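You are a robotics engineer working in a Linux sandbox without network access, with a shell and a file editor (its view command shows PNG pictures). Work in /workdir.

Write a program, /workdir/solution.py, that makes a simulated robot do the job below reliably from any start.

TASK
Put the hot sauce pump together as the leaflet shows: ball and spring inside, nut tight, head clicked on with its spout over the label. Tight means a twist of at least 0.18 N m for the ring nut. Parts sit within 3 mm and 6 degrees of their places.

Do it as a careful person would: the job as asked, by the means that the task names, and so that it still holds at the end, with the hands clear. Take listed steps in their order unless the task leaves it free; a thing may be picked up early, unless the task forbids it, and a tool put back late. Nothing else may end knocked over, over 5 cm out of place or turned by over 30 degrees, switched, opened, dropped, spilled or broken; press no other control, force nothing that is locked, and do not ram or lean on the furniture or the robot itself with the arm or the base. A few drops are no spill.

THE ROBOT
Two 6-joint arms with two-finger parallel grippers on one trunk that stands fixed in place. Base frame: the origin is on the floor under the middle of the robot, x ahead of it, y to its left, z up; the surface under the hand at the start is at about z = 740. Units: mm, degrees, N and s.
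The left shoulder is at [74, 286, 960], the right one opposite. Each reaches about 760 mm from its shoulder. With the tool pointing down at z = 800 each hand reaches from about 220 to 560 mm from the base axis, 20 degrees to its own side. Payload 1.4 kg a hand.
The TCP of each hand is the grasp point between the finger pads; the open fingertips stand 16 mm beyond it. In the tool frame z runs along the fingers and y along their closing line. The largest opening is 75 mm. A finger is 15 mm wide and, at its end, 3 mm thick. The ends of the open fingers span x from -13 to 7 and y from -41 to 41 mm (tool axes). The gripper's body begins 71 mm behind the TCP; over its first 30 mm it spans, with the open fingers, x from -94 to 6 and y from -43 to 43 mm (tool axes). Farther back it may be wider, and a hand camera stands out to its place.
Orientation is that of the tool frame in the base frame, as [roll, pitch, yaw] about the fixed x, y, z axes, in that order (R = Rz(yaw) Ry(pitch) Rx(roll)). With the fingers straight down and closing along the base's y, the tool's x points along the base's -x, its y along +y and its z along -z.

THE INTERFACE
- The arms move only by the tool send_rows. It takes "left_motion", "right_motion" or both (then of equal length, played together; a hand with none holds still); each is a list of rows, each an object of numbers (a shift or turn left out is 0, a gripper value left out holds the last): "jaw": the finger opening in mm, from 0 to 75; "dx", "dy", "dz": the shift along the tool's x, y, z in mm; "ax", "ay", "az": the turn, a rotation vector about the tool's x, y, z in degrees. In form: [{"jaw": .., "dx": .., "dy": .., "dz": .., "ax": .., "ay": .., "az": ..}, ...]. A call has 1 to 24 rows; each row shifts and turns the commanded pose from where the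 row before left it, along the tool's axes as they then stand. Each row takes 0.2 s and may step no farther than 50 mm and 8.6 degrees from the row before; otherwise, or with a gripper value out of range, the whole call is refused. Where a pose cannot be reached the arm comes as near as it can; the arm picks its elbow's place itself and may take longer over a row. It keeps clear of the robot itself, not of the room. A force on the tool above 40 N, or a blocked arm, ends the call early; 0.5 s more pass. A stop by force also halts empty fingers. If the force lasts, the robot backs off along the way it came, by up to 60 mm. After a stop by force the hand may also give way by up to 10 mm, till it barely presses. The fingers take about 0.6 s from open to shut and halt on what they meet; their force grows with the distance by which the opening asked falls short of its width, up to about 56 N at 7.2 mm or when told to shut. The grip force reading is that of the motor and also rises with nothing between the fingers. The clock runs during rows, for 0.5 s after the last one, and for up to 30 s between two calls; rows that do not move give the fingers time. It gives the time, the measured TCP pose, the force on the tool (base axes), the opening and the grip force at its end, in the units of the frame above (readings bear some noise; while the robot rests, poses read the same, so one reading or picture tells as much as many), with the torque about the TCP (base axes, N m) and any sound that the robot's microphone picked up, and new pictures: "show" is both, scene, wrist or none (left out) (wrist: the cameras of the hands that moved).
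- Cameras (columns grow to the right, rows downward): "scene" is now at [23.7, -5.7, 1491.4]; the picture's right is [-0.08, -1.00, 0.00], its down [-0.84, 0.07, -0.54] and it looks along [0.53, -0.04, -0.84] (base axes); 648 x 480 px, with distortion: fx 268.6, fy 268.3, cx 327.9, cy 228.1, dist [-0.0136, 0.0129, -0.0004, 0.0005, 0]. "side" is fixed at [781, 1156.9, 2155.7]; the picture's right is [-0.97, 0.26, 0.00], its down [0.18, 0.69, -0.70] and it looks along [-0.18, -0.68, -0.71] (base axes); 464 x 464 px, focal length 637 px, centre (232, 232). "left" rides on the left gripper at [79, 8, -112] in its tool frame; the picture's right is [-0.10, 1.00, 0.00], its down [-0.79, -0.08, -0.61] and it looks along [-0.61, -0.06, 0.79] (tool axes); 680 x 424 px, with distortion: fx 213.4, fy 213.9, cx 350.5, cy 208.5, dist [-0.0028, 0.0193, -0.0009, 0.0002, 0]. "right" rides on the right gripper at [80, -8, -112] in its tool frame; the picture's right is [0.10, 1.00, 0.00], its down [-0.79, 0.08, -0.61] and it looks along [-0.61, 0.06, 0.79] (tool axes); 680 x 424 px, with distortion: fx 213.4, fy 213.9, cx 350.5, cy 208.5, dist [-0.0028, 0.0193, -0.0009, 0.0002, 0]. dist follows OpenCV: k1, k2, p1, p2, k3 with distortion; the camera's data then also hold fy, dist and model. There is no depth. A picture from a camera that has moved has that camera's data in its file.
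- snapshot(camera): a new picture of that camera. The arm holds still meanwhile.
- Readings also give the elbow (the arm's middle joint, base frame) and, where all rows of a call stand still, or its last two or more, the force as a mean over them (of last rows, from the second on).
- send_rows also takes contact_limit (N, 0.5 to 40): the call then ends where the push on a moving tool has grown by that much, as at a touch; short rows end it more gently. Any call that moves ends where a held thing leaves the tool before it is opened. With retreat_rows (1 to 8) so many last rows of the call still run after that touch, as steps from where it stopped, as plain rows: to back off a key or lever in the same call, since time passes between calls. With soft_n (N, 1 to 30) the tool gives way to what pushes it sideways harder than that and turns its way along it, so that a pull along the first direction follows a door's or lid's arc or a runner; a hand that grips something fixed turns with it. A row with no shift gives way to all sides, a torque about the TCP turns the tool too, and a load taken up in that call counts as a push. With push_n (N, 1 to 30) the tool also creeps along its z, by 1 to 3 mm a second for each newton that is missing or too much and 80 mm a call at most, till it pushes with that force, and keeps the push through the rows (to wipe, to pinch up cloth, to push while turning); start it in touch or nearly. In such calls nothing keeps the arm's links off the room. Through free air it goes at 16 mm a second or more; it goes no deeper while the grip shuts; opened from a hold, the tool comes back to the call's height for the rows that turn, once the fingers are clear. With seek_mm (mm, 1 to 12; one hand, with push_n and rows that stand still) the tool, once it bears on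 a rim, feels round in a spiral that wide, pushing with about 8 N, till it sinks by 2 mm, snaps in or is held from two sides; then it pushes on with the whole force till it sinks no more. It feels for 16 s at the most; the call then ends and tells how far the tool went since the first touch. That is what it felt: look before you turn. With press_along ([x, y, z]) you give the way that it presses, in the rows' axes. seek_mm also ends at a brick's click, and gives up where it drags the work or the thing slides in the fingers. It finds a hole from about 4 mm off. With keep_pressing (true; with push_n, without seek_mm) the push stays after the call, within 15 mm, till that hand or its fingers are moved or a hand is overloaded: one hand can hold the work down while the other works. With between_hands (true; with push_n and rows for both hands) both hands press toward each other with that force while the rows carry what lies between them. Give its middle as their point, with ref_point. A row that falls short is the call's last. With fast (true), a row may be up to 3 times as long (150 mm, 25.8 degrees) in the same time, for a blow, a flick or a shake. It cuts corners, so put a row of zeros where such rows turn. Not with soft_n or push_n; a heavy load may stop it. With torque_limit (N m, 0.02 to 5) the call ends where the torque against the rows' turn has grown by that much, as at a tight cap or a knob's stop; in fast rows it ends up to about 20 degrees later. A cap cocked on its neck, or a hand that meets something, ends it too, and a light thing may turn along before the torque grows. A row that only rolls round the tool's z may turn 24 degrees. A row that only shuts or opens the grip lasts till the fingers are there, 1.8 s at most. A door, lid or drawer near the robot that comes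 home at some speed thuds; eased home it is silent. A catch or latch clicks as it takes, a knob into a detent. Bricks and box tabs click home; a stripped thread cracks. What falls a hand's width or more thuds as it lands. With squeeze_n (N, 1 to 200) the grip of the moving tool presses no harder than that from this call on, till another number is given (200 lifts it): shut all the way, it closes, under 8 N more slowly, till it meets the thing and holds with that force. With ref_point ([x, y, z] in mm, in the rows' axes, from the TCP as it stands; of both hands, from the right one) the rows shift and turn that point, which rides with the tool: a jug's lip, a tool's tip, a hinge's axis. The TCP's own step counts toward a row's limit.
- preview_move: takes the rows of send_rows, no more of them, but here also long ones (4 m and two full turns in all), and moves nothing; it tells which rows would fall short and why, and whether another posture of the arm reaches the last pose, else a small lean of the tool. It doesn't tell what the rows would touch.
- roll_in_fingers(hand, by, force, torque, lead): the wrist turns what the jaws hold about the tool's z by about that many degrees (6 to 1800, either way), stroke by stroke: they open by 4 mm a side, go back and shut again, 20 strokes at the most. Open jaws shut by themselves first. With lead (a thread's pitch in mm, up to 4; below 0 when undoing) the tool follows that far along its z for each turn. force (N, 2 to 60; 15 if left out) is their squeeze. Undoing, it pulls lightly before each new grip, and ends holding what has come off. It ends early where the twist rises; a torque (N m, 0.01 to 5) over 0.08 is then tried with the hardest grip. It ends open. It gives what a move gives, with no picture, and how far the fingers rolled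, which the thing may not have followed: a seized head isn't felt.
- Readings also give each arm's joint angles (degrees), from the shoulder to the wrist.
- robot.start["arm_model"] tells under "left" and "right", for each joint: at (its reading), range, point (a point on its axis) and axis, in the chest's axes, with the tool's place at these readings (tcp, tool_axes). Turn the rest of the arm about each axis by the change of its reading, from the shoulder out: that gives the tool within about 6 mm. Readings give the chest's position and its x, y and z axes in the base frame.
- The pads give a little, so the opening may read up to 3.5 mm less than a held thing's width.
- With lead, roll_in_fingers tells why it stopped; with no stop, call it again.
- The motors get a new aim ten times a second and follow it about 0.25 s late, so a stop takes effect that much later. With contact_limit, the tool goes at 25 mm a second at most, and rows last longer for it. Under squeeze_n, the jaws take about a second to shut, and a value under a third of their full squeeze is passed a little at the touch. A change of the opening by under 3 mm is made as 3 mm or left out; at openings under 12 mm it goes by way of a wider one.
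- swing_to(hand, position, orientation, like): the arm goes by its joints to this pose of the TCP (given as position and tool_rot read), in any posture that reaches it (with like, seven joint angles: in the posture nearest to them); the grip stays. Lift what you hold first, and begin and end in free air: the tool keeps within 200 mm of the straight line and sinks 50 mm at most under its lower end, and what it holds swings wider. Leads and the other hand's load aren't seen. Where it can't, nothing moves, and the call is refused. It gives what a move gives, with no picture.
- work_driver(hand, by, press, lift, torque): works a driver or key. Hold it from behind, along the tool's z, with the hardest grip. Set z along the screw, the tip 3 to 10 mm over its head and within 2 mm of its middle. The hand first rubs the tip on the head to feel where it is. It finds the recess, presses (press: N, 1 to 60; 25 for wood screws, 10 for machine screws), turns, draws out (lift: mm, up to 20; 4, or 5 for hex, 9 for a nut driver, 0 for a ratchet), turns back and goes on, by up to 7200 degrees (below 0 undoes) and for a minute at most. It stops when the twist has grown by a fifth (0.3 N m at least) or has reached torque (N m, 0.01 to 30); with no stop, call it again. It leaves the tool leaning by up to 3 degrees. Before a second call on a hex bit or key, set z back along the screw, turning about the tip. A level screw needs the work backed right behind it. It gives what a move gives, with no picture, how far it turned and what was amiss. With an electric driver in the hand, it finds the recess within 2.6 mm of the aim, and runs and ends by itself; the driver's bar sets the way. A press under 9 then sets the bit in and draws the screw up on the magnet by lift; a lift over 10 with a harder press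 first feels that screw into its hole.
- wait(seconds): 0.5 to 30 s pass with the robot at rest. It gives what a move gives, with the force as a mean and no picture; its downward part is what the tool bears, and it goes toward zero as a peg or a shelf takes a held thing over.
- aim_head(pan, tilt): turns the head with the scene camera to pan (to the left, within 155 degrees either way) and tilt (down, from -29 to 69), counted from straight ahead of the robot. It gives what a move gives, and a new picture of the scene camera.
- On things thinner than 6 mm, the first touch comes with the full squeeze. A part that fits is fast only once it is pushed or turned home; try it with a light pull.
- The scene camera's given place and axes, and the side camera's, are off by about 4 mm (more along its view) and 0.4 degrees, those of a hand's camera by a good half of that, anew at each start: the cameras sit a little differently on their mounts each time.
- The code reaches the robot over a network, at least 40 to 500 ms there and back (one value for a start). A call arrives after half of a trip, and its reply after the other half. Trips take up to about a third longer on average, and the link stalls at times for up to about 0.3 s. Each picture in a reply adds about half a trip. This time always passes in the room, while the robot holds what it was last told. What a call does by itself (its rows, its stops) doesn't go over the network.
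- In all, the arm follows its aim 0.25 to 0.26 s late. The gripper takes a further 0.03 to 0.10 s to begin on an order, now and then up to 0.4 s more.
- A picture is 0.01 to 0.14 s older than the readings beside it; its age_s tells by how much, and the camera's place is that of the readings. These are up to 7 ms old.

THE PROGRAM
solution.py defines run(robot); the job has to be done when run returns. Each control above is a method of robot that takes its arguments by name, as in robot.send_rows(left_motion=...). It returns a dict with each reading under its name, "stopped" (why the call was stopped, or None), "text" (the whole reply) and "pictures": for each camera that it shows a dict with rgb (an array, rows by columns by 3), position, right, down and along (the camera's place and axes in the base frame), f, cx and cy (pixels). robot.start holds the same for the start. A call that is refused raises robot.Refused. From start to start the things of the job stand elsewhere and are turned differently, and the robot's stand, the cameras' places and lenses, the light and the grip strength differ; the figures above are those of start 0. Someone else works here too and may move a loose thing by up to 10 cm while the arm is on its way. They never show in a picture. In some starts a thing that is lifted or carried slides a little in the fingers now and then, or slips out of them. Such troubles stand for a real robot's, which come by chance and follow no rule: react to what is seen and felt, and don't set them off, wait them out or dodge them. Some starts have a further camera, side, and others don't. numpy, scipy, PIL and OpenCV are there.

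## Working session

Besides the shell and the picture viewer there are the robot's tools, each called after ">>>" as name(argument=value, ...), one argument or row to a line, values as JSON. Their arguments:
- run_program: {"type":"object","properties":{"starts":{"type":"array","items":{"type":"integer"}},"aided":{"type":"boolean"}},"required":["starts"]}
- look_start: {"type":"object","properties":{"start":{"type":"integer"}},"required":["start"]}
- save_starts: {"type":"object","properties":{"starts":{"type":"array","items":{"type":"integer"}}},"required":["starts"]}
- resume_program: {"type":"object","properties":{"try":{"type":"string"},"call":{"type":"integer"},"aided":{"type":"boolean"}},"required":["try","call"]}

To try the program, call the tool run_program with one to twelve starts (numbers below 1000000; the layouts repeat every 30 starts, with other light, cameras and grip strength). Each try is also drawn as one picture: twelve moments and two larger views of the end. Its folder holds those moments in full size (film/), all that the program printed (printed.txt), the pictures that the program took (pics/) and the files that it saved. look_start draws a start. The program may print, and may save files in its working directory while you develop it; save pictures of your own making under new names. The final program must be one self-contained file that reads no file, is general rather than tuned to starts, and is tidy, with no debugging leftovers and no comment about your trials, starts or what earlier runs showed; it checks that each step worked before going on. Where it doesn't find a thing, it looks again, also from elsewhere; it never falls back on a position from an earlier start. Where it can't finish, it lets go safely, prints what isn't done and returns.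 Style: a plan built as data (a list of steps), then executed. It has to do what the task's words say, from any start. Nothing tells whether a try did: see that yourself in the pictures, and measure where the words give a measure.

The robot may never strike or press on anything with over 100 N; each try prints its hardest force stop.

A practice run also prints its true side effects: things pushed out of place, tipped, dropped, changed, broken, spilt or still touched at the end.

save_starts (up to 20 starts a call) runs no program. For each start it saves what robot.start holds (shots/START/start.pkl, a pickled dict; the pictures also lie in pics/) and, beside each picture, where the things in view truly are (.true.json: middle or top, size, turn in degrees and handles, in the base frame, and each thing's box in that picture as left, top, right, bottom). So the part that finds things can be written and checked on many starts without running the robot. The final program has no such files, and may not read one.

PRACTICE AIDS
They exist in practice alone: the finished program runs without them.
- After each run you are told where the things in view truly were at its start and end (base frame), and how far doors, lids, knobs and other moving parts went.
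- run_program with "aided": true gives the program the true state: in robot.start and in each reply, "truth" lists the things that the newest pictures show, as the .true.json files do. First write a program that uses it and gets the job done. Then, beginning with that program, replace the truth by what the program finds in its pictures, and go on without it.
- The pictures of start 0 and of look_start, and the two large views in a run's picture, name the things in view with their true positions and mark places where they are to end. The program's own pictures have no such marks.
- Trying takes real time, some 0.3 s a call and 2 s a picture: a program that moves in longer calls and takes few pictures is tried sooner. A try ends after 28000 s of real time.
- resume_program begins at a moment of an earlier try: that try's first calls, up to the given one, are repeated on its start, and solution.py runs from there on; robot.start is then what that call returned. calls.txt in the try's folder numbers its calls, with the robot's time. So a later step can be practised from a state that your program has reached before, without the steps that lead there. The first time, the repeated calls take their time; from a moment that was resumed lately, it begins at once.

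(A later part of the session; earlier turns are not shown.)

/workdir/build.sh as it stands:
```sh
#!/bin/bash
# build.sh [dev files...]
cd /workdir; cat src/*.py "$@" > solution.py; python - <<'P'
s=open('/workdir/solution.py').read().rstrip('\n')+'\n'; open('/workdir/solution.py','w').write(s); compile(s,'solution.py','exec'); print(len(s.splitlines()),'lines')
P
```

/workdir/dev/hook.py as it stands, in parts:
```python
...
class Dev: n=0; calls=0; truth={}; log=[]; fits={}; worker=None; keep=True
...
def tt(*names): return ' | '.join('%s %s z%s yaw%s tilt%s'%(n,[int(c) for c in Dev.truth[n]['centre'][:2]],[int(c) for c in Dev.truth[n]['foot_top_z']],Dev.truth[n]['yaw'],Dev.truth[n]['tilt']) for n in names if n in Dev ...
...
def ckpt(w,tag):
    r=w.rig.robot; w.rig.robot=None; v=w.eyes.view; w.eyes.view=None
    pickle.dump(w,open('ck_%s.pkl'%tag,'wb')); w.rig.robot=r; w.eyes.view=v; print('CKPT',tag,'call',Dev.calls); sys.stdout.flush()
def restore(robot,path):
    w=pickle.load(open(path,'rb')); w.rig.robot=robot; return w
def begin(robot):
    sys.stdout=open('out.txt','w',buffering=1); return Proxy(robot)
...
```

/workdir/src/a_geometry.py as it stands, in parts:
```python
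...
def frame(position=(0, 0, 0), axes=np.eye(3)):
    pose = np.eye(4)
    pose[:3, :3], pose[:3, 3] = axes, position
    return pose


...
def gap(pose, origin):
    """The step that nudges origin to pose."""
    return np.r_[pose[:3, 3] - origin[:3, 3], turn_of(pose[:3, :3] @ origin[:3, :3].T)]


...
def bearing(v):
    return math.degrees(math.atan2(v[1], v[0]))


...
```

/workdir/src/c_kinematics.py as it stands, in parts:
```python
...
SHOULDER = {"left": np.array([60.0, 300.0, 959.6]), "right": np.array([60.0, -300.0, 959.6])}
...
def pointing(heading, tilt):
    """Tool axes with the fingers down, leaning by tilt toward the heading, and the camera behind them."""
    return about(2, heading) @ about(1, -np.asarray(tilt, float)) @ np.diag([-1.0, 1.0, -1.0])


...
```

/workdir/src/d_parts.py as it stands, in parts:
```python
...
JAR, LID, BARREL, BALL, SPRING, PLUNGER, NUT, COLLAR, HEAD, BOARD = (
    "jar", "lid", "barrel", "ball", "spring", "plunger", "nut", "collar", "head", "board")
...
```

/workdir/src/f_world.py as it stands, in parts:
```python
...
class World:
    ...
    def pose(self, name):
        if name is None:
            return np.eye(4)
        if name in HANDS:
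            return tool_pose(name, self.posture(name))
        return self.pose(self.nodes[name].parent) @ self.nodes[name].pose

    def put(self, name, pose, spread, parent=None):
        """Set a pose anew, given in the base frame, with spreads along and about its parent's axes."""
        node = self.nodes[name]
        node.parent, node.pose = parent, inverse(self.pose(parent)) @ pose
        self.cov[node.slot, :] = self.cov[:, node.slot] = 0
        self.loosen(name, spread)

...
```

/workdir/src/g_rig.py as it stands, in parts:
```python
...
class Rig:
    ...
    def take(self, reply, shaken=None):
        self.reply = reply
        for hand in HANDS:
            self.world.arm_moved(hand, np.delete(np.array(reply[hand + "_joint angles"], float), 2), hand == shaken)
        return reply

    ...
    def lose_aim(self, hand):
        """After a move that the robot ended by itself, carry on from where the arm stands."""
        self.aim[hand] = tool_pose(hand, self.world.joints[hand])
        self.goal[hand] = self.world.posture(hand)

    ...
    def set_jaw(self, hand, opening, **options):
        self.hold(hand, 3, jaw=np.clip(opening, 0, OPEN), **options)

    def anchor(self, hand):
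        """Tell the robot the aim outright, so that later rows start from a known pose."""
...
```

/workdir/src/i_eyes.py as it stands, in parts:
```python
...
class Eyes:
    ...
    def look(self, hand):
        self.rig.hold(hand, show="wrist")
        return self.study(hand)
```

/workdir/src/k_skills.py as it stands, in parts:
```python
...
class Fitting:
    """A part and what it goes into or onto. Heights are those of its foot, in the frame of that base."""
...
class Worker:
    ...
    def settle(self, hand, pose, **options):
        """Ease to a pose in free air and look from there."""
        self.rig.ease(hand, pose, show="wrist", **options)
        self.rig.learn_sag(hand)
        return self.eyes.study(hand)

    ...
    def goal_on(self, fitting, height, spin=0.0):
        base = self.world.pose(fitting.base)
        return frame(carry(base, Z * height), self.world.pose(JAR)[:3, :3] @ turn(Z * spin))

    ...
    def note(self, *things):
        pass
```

```bash
cd /workdir; cat >> dev/m1.py <<'E'
def nut2(w):
    rig,world=w.rig,w.world; h='right'; n=NUT; g=Fitting(NUT,LID,33,25,0.8)
    rig.set_jaw(h,66); world.put(n,w.goal_on(g,25),(.5,.5,1,1,1,1),LID); rig.trim[h]*=0
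    c=world.pose(n)[:3,3]; hd=bearing(c-SHOULDER[h])
    T=frame(c+Z*20,pointing(hd,0))
    w.settle(h,T); print(tt(n)); rig.anchor(h); w.settle(h,T); w.note('miss',gap(world.pose(h),T))
    for i in range(6):
        r=rig.robot.roll_in_fingers(hand=h,by=240,force=25,torque=0.25,lead=3); rig.take(r); rig.lose_aim(h)
        print(r['text'] if i==0 else r['text'].split('clock')[0]); print({k:v for k,v in r.items() if 'left' not in k and k not in ('text','truth','pictures')}); print(tt(n,PLUNGER,LID,JAR)); w.note('miss',gap(world.pose(h),T))
        w.eyes.look(h)
        if 'twist' in r['text'] and i>0 and Dev.truth[n]['foot_top_z'][0]<861: break
    ckpt(w,'tight')
E
cat > dev/r.py <<'E'
def run(robot):
    robot=begin(robot)
    try:
        w=restore(robot,'../013_start4/ck_nutdown.pkl'); nut2(w)
    except Exception: traceback.print_exc(file=sys.stdout)
E
./build.sh dev/hook.py dev/m1.py dev/r.py; tail -2 runs/013_start4/calls.txt
```

```text
1408 lines
161 479.3 s send_rows
162 482.8 s send_rows
```

>>> resume_program(
  try="013_start4",
  call=162,
  aided=true,
)

```text
start 4: the program ran to its end; ended at 644 s after 16 calls; force stops 0; side effects: none; picture: runs/014_start4/film.png
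truly, at the start (base frame, mm): steel sauce jar middle [346.0, -123.0, 796.0], turned 90.0 degrees; pump lid middle [429.0, 75.0, 755.0], turned -80.0 degrees; pump barrel middle [603.0, 16.0, 792.0], turned 9.0 degrees; valve ball middle [354.0, -239.0, 747.0], turned 27.0 degrees; pump spring middle [592.0, -144.0, 760.0], turned 52.0 degrees; pump plunger middle [399.0, -29.0, 780.0], turned 169.0 degrees; portion collar middle [506.0, -52.0, 747.0], turned -179.0 degrees; ring nut middle [423.0, -511.0, 750.0], turned 74.0 degrees; spout head middle [583.0, 296.0, 754.0], turned 8.0 degrees; drying board middle [470.0, -280.0, 762.0], turned -90.0 degrees
truly, at the end (base frame, mm): steel sauce jar middle [345.0, -124.0, 796.0], turned 88.0 degrees; pump lid middle [346.0, -124.0, 860.0], turned -92.0 degrees; pump barrel middle [345.0, -124.0, 826.0], turned 4.0 degrees; pump spring middle [344.0, -125.0, 825.0], turned 70.0 degrees; pump plunger middle [252.0, -201.0, 751.0], turned 158.0 degrees; portion collar middle [506.0, -52.0, 747.0], turned -179.0 degrees; ring nut middle [346.0, -124.0, 871.0], turned 123.0 degrees; spout head middle [583.0, 296.0, 754.0], turned 8.0 degrees; drying board middle [470.0, -280.0, 762.0], turned -90.0 degrees
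```

```bash
cd /workdir; cat runs/014*/out.txt | cut -c1-900
```

```text
      sag goal [32. 27. 92. 62. 90. -0.] short [-0.12 -0.61  0.29 -0.01  0.05 -0.07] trim [-0. -0. -0.  0. -0. -0.]
    pic 1 r board 0.63 lid 0.92 nut 0.30 plunger 0.11
nut [347, -122] z[870, 891] yaw135.0 tilt0
      sag goal [32. 27. 92. 62. 90. -0.] short [-0.03  0.2  -0.28  0.03 -0.1  -0.14] trim [-0.05 -0.51  0.18 -0.    0.02 -0.02]
    pic 2 r board 0.67 lid 0.92 nut 0.30 plunger 0.10
  [4 495s] miss [-1.18 -0.73 -0.17 -0.25 -0.05  0.1 ]
clock: 515.3
left_position: [295.6, 462.7, 1067.7]
left_tool_rot: [-179.9, 27.7, -147.8]
left_wrist_force: [-0.4, 0.1, 0.0]
left_mean force: [-0.09, 0.13, 0.27]
left_moment: [0.03, 0.01, 0.02]
left_width: 75.0
left_grip_force: 0.1
left_joint angles: [-35.1, -10.0, 0.0, 95.1, 67.2, 88.6, -2.5]
left_elbow: [39.1, 285.0, 1219.9]
right_position: [346.2, -122.6, 887.2]
right_tool_rot: [-179.4, -1.5, 153.9]
right_wrist_force: [1.4, 1.4, -0.5]
right_mean force: [1.41, 0.12, 0.13]
right_moment: [0.0, 0.02, 0.02]
right_width: 72.8
right_grip_force: 0.0
right_joint angles: [25.5, 23.9, 0.0, 97.1, 60.4, 89.2, 51.6]
right_elbow: [174.8, -245.0, 1200.9]
chest position: [0.1, -0.0, 960.1]
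chest axes: [[1.0, 0.0, 0.0], [0.0, 1.0, 0.0], [0.0, 0.0, 1.0]]
head pan, tilt: [-5.4, 55.9]
fingers rolled: 240.0
strokes: 3
{'stopped': None, 'clock': 515.3, 'right_position': [346.2, -122.6, 887.2], 'right_tool_rot': [-179.4, -1.5, 153.9], 'right_wrist_force': [1.4, 1.4, -0.5], 'right_mean force': [1.41, 0.12, 0.13], 'right_moment': [0.0, 0.02, 0.02], 'right_width': 72.8, 'right_grip_force': 0.0, 'right_joint angles': [25.5, 23.9, 0.0, 97.1, 60.4, 89.2, 51.6], 'right_elbow': [174.8, -245.0, 1200.9], 'chest position': [0.1, -0.0, 960.1], 'chest axes': [[1.0, 0.0, 0.0], [0.0, 1.0, 0.0], [0.0, 0.0, 1.0]], 'head pan, tilt': [-5.4, 55.9], 'fingers rolled': 240.0, 'strokes': 3}
nut [346, -123] z[868, 889] yaw-100.0 tilt0 | plunger [273, -162] z[841, 888] yaw101.0 tilt102 | lid [346, -123] z[845, 875] yaw-91.0 tilt0 | jar [346, -123] z[740, 853] yaw90.0 tilt0
  [5 515s] miss [  1.67   1.32  -3.8   -1.27   0.26 -57.47]
    pic 3 r board 0.69 lid 0.78 nut 0.37 plunger 0.05 collar 0.77

{'stopped': None, 'clock': 546.8, 'right_position': [345.0, -121.2, 884.9], 'right_tool_rot': [178.8, 0.0, -79.1], 'right_wrist_force': [-2.3, -2.3, -0.1], 'right_mean force': [-2.03, -1.77, -0.99], 'right_moment': [-0.04, -0.02, 0.03], 'right_width': 72.8, 'right_grip_force': 0.0, 'right_joint angles': [38.5, 22.2, 0.0, 99.8, 59.0, 89.4, -62.4], 'right_elbow': [153.9, -225.1, 1204.2], 'chest position': [0.1, -0.0, 960.1], 'chest axes': [[1.0, 0.0, 0.0], [0.0, 1.0, 0.0], [0.0, 0.0, 1.0]], 'head pan, tilt': [-5.4, 55.9], 'fingers rolled': 240.0, 'strokes': 3}
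nut [345, -122] z[866, 887] yaw26.0 tilt0 | plunger [266, -162] z[838, 888] yaw103.0 tilt105 | lid [345, -122] z[845, 875] yaw-90.0 tilt0 | jar [346, -123] z[740, 853] yaw90.0 tilt0
  [7 547s] miss [ 0.36  4.58 -4.32 -0.68  0.69 69.7 ]
    pic 4 r lid 0.77 nut 0.24 plunger 0.12 collar 0.91

{'stopped': None, 'clock': 568.7, 'right_position': [343.2, -123.5, 887.0], 'right_tool_rot': [179.7, -0.1, -135.8], 'right_wrist_force': [-2.3, -1.8, -0.1], 'right_mean force': [-2.62, -2.18, -0.96], 'right_moment': [-0.02, 0.0, 0.04], 'right_width': 71.9, 'right_grip_force': 0.0, 'right_joint angles': [33.2, 25.9, 0.0, 94.0, 60.2, 89.7, -10.9], 'right_elbow': [173.0, -225.9, 1196.8], 'chest position': [0.1, -0.0, 960.1], 'chest axes': [[1.0, 0.0, 0.0], [0.0, 1.0, 0.0], [0.0, 0.0, 1.0]], 'head pan, tilt': [-5.4, 55.9], 'fingers rolled': 240.0, 'strokes': 3}
nut [345, -122] z[864, 885] yaw149.0 tilt0 | plunger [252, -201] z[729, 772] yaw158.0 tilt95 | lid [345, -122] z[845, 875] yaw-90.0 tilt0 | jar [346, -123] z[740, 853] yaw90.0 tilt0
  [9 569s] miss [-1.55  1.05 -3.02 -0.76 -0.61 12.98]
    pic 5 r board 0.78 lid 0.72 nut 0.27 plunger 0.04

{'stopped': None, 'clock': 591.3, 'right_position': [346.3, -120.1, 884.6], 'right_tool_rot': [-179.6, -0.8, 167.7], 'right_wrist_force': [1.5, 0.9, 1.8], 'right_mean force': [2.07, 0.12, 0.6], 'right_moment': [-0.04, -0.01, 0.05], 'right_width': 72.8, 'right_grip_force': 0.0, 'right_joint angles': [27.3, 25.4, 0.0, 95.5, 60.0, 89.8, 39.6], 'right_elbow': [179.0, -238.9, 1197.9], 'chest position': [0.1, -0.0, 960.1], 'chest axes': [[1.0, 0.0, 0.0], [0.0, 1.0, 0.0], [0.0, 0.0, 1.0]], 'head pan, tilt': [-5.4, 55.9], 'fingers rolled': 240.0, 'strokes': 3}
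nut [346, -122] z[862, 883] yaw-87.0 tilt0 | plunger [252, -201] z[729, 772] yaw158.0 tilt95 | lid [346, -122] z[845, 875] yaw-90.0 tilt0 | jar [346, -123] z[740, 853] yaw90.0 tilt0
  [11 591s] miss [  1.05   3.86  -6.53  -1.22  -0.5  -43.37]
    pic 6 r board 0.85 lid 0.80 nut 0.25 plunger 0.02
   STOPPED roll_in_fingers the twist at the wrist rose to the torque asked for

{'stopped': 'the twist at the wrist rose to the torque asked for', 'clock': 627.6, 'right_position': [344.3, -127.1, 880.1], 'right_tool_rot': [179.5, -0.2, -107.4], 'right_wrist_force': [-0.2, 1.7, -0.3], 'right_mean force': [0.18, 0.27, -0.16], 'right_moment': [0.02, -0.01, -0.06], 'right_width': 75.0, 'right_grip_force': 0.1, 'right_joint angles': [35.7, 24.5, 0.0, 97.7, 58.2, 89.7, -36.9], 'right_elbow': [165.0, -223.9, 1199.9], 'chest position': [0.1, -0.0, 960.1], 'chest axes': [[1.0, 0.0, 0.0], [0.0, 1.0, 0.0], [0.0, 0.0, 1.0]], 'head pan, tilt': [-5.4, 55.9], 'fingers rolled': 147.0, 'strokes': 3}
nut [346, -124] z[861, 882] yaw124.0 tilt0 | plunger [252, -201] z[729, 772] yaw158.0 tilt95 | lid [346, -124] z[845, 875] yaw-91.0 tilt0 | jar [345, -124] z[740, 853] yaw88.0 tilt0
  [13 628s] miss [ 0.02 -2.46 -9.6  -0.94 -0.17 41.51]
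    pic 7 r board 0.72 lid 0.79 nut 0.08 plunger 0.05 collar 0.71
   STOPPED roll_in_fingers the twist at the wrist rose to the torque asked for

{'stopped': 'the twist at the wrist rose to the torque asked for', 'clock': 643.2, 'right_position': [344.5, -126.3, 880.5], 'right_tool_rot': [179.4, 0.4, -111.2], 'right_wrist_force': [0.1, -1.0, 0.7], 'right_mean force': [0.15, 0.23, 0.15], 'right_moment': [0.01, -0.02, -0.02], 'right_width': 74.1, 'right_grip_force': 0.0, 'right_joint angles': [35.2, 24.5, 0.0, 97.5, 58.0, 89.3, -33.6], 'right_elbow': [165.9, -225.3, 1199.9], 'chest position': [0.1, -0.0, 960.1], 'chest axes': [[1.0, 0.0, 0.0], [0.0, 1.0, 0.0], [0.0, 0.0, 1.0]], 'head pan, tilt': [-5.4, 55.9], 'fingers rolled': 0.0, 'strokes': 2}
nut [346, -124] z[861, 882] yaw123.0 tilt0 | plunger [252, -201] z[729, 772] yaw158.0 tilt95 | lid [346, -124] z[845, 875] yaw-92.0 tilt0 | jar [345, -124] z[740, 853] yaw88.0 tilt0
  [15 643s] miss [-0.28 -1.62 -8.37 -0.5  -0.52 37.72]
    pic 8 r board 0.69 lid 0.79 nut 0.06 plunger 0.04 collar 0.80
CKPT tight call 16
```

```bash
cd /workdir; ls; wc -l src/*.py dev/*.py; cat build.sh; cat src/a_geometry.py src/b_solids.py
```

```text
build.sh
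dev
pics
runs
shots
solution.py
src
start0
tab.py
v
   89 src/a_geometry.py
  219 src/b_solids.py
  131 src/c_kinematics.py
   48 src/d_parts.py
  174 src/e_view.py
  154 src/f_world.py
  128 src/g_rig.py
  141 src/h_plan.py
   55 src/i_eyes.py
  146 src/k_skills.py
   15 dev/base.py
   13 dev/bl.py
   82 dev/cal0.py
   11 dev/crops.py
   33 dev/dims.py
   39 dev/dims2.py
   21 dev/errfit.py
   49 dev/fingers.py
   67 dev/hook.py
   34 dev/jar1.py
   34 dev/kinfit.py
    6 dev/lib.py
   51 dev/m1.py
   14 dev/mos.py
    8 dev/ov.py
   18 dev/plot.py
    5 dev/r.py
   18 dev/stiff.py
   43 dev/t1.py
   21 dev/tp.py
   74 dev/x0.py
 1941 total
#!/bin/bash
# build.sh [dev files...]
cd /workdir; cat src/*.py "$@" > solution.py; python - <<'P'
s=open('/workdir/solution.py').read().rstrip('\n')+'\n'; open('/workdir/solution.py','w').write(s); compile(s,'solution.py','exec'); print(len(s.splitlines()),'lines')
P
import math
from dataclasses import dataclass, field

import cv2
import numpy as np
from scipy import ndimage
from scipy.spatial.transform import Rotation

# --------------------------------------------------------------------------- geometry (mm, degrees)

X, Y, Z = np.eye(3)
TABLE = 740.0


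def norm(v):
    return float(np.linalg.norm(v))


def unit(v):
    v = np.asarray(v, float)
    return v / (np.linalg.norm(v, axis=-1, keepdims=True) + 1e-12)


def turn(vector):
    """Rotation matrix of a rotation vector."""
    return cv2.Rodrigues(np.radians(np.asarray(vector, float)))[0]


def turn_of(matrix):
    """Rotation vector of a rotation matrix."""
    return Rotation.from_matrix(matrix[:3, :3]).as_rotvec(degrees=True)


def frame(position=(0, 0, 0), axes=np.eye(3)):
    pose = np.eye(4)
    pose[:3, :3], pose[:3, 3] = axes, position
    return pose


def inverse(pose):
    return frame(-pose[:3, :3].T @ pose[:3, 3], pose[:3, :3].T)


def carry(pose, points):
    return np.asarray(points, float) @ pose[:3, :3].T + pose[:3, 3]


def moved(pose, shift):
    return frame(pose[:3, 3] + shift, pose[:3, :3])


def nudged(pose, step):
    """The pose shifted by step[:3] and turned about its own origin by step[3:], in the outer axes."""
    return frame(pose[:3, 3] + step[:3], turn(step[3:]) @ pose[:3, :3])


def gap(pose, origin):
    """The step that nudges origin to pose."""
    return np.r_[pose[:3, 3] - origin[:3, 3], turn_of(pose[:3, :3] @ origin[:3, :3].T)]


def swing_onto(a, b):
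    """The shortest rotation that takes direction a to direction b."""
    axis = np.cross(a, b)
    if norm(axis) < 1e-9:
        axis = np.cross(a, X if abs(unit(a)[0]) < 0.9 else Y)
    return turn(unit(axis) * angle_between(a, b))


def angle_between(a, b):
    return math.degrees(math.atan2(norm(np.cross(a, b)), np.dot(a, b)))


def bearing(v):
    return math.degrees(math.atan2(v[1], v[0]))


def toward(degrees):
    return np.array([math.cos(math.radians(degrees)), math.sin(math.radians(degrees)), 0.0])


def wrap(degrees, period=360.0):
    return (degrees + period / 2) % period - period / 2


def flat(v):
    return np.array([v[0], v[1], 0.0])


# --------------------------------------------------------------------------- solids and their edges
# edges(eye) gives points, tangents, outward directions and whether each point lies on the outline
# (1: unless the thing itself lies behind it, 2: always);
# depth(eye, ends) gives how far each sight line from the eye to an end runs through the solid;
# distance(points) gives how far each point lies outside it.


def span_between(origin, step, low, high):
    step = np.where(np.abs(step) < 1e-9, 1e-9, step)
    a, b = (low - origin) / step, (high - origin) / step
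    return np.minimum(a, b), np.maximum(a, b)


def span_within(origin, step, radius):
    a = np.einsum("ij,ij->i", step, step) + 1e-12
    b = step @ origin
    root = np.sqrt(np.maximum(b * b - a * (origin @ origin - radius ** 2), 0))
    return (-b - root) / a, (-b + root) / a


def overlap(*spans):
    low, high = 0.0, 1.0
    for a, b in spans:
        low, high = np.maximum(low, a), np.minimum(high, b)
    return np.maximum(high - low, 0)


def outside_of(*excesses):
    return np.sqrt(sum(np.maximum(e, 0) ** 2 for e in excesses)) + np.minimum(np.max(excesses, axis=0), 0)


def spokes(count):
    a = (np.arange(count) + 0.5) * 2 * math.pi / count
    return np.c_[np.cos(a), np.sin(a), np.zeros(count)]


def segment(a, b, outward, outline, pitch):
    count = max(2, int(norm(b - a) / pitch))
    share = (np.arange(count)[:, None] + 0.5) / count
    return a + share * (b - a), np.tile(unit(b - a), (count, 1)), np.tile(outward, (count, 1)), np.full(count, int(outline))


@dataclass
class Round:
    """A cylinder along z, with a bore if that is given."""
    radius: float
    low: float
    high: float
    bore: float = 0.0
    rims: str = "low high"
    at: np.ndarray = None

    def edges(self, eye, pitch):
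        found = []
        for name, z, up in (("low", self.low, -1), ("high", self.high, 1)):
            for radius, side in ((self.radius, 1), (self.bore, -1)):
                if radius and name in self.rims:
                    out = spokes(max(12, int(2 * math.pi * radius / pitch)))
                    points = radius * out + z * Z
                    wall_seen = side * np.einsum("ij,ij->i", out, eye - points) > 0
                    face_seen = up * (eye[2] - z) > 0
                    outward = side * out if face_seen else np.tile(up * Z, (len(out), 1))
                    keep = wall_seen | face_seen
                    found.append((points[keep], np.cross(Z, out)[keep], outward[keep], (wall_seen != face_seen)[keep] + 0))
        away = norm(eye[:2])
        if away > self.radius:
            for side in (-1, 1):
                out = toward(bearing(eye) + side * math.degrees(math.acos(self.radius / away)))
                found.append(segment(self.radius * out + self.low * Z, self.radius * out + self.high * Z, out, True, pitch))
        return found

    def depth(self, eye, ends):
        step = ends - eye
        spans = [span_between(eye[2], step[:, 2], self.low, self.high), span_within(eye[:2], step[:, :2], self.radius)]
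        inside = overlap(*spans)
        if self.bore:
            inside = inside - overlap(*spans, span_within(eye[:2], step[:, :2], self.bore))
        return inside * np.linalg.norm(step, axis=1)

    def distance(self, points):
        x, y, z = np.moveaxis(points, -1, 0)
        return outside_of(np.hypot(x, y) - self.radius, np.maximum(self.low - z, z - self.high))


@dataclass
class Block:
    """A box about the z axis."""
    half_x: float
    half_y: float
    low: float
    high: float
    creases: bool = True
    at: np.ndarray = None

    def edges(self, eye, pitch):
        low, high = np.array([-self.half_x, -self.half_y, self.low]), np.array([self.half_x, self.half_y, self.high])
        seen, found = (eye < low, eye > high), []
        for along, i, j in ((0, 1, 2), (1, 0, 2), (2, 0, 1)):
            for m, n in ((0, 0), (0, 1), (1, 0), (1, 1)):
                if seen[m][i] + 0 + seen[n][j] in ((1, 2) if self.creases else (1,)):
                    a, outward = low.copy(), np.zeros(3)
                    a[i], a[j] = (low, high)[m][i], (low, high)[n][j]
                    b = a.copy()
                    b[along] = high[along]
                    outward[i if seen[n][j] else j] = 2 * (m if seen[n][j] else n) - 1
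                    found.append(segment(a, b, outward, seen[m][i] != seen[n][j], 1.5 * pitch))
        return found

    def spans(self, eye, step, inset=0.0):
        halves = (self.half_x - inset, self.half_y - inset)
        return [span_between(eye[2], step[:, 2], self.low, self.high)] + [
            span_between(eye[i], step[:, i], -half, half) for i, half in enumerate(halves)]

    def depth(self, eye, ends):
        return overlap(*self.spans(eye, ends - eye)) * np.linalg.norm(ends - eye, axis=1)

    def across(self, points):
        return outside_of(np.abs(points[..., 0]) - self.half_x, np.abs(points[..., 1]) - self.half_y)

    def distance(self, points):
        return outside_of(self.across(points), np.maximum(self.low - points[..., 2], points[..., 2] - self.high))


@dataclass
class Pot(Block):
    """An open box with rounded corners, whose rim shows as a bright line."""
    wall: float = 3.0
    corner: float = 4.5

    def edges(self, eye, pitch):
        half, found = np.array([self.half_x, self.half_y, 0.0]), []
        for out, along in ((X, Y), (-X, Y), (Y, X), (-Y, X)):
            run = (half - self.corner - 2) * along
            for inset, z, outward, on_rim in ((0, self.high, out, True), (self.wall, self.high, -out, True),
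                                              (self.wall, self.low + 4.5, -out, False), (0.3, self.low + 0.7, out - Z, False)):
                middle = (half - inset) * out + z * Z
                found.append(segment(middle - run, middle + run, outward, 2 * on_rim, 1.5 * pitch))
        for signs in ((1, 1, 0), (1, -1, 0), (-1, 1, 0), (-1, -1, 0)):
            middle = (half - self.corner) * signs
            sides = Round(self.corner, self.low + 4, self.high - 4, rims="").edges(eye - middle, 1.5 * pitch)
            found += [(p + middle, t, o, 0 * outline) for p, t, o, outline in sides if (o[0] * signs >= 0).all()]
        return found

    def depth(self, eye, ends):
        step, cut = ends - eye, self.half_x + self.half_y - self.corner
        spans = self.spans(eye, step) + [span_between(eye @ d, step @ d, -cut, cut) for d in (X + Y, X - Y)]
        return (overlap(*spans) - overlap(*spans, *self.spans(eye, step, self.wall))) * np.linalg.norm(step, axis=1)

    def across(self, points):
        return np.abs(super().across(points) + self.wall / 2) - self.wall / 2


@dataclass
class Sphere:
    radius: float
    at: np.ndarray = None

    def edges(self, eye, pitch):
        sine = self.radius / norm(eye)
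        ring = spokes(max(12, int(2 * math.pi * self.radius / pitch))) @ swing_onto(Z, eye).T
        out = sine * unit(eye) + math.sqrt(max(1 - sine ** 2, 0)) * ring
        return [(self.radius * out, np.cross(unit(eye), ring), out, np.full(len(out), 1))]

    def depth(self, eye, ends):
        step = ends - eye
        return overlap(span_within(eye, step, self.radius)) * np.linalg.norm(step, axis=1)

    def distance(self, points):
        return np.linalg.norm(points, axis=-1) - self.radius


@dataclass
class Wires:
    """Bare edges that hide nothing: each a start, an end and an outward direction."""
    lines: list
    at: np.ndarray = None

    def edges(self, eye, pitch):
        return [segment(a, b, outward, True, pitch) for a, b, outward in self.lines]

    def depth(self, eye, ends):
        return np.zeros(len(ends))


DARK, BRIGHT, RED, BLUE = (-1, -1, -1), (1, 1, 1), (1, -0.7, -0.7), (-1, 0, 0.8)


@dataclass
class Shape:
    """The solids of one thing. Its tint is the way its colour differs from what is usually behind it."""
    solids: list
    tint: tuple = (0, 0, 0)

    def edges(self, eye, pitch):
        found = []
        for solid in self.solids:
            if solid.at is None:
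                found += solid.edges(eye, pitch)
            else:
                axes = solid.at[:3, :3].T
                found += [(carry(solid.at, p), t @ axes, o @ axes, outline)
                          for p, t, o, outline in solid.edges(carry(inverse(solid.at), eye), pitch)]
        return [np.concatenate(column) for column in zip(*found)]

    def depth(self, eye, ends):
        total = np.zeros(len(ends))
        for solid in self.solids:
            if solid.at is None:
                total += solid.depth(eye, ends)
            else:
                back = inverse(solid.at)
                total += solid.depth(carry(back, eye), carry(back, ends))
        return total

    def distance(self, points):
        return np.min([solid.distance(points if solid.at is None else carry(inverse(solid.at), points))
                       for solid in self.solids], axis=0)
```

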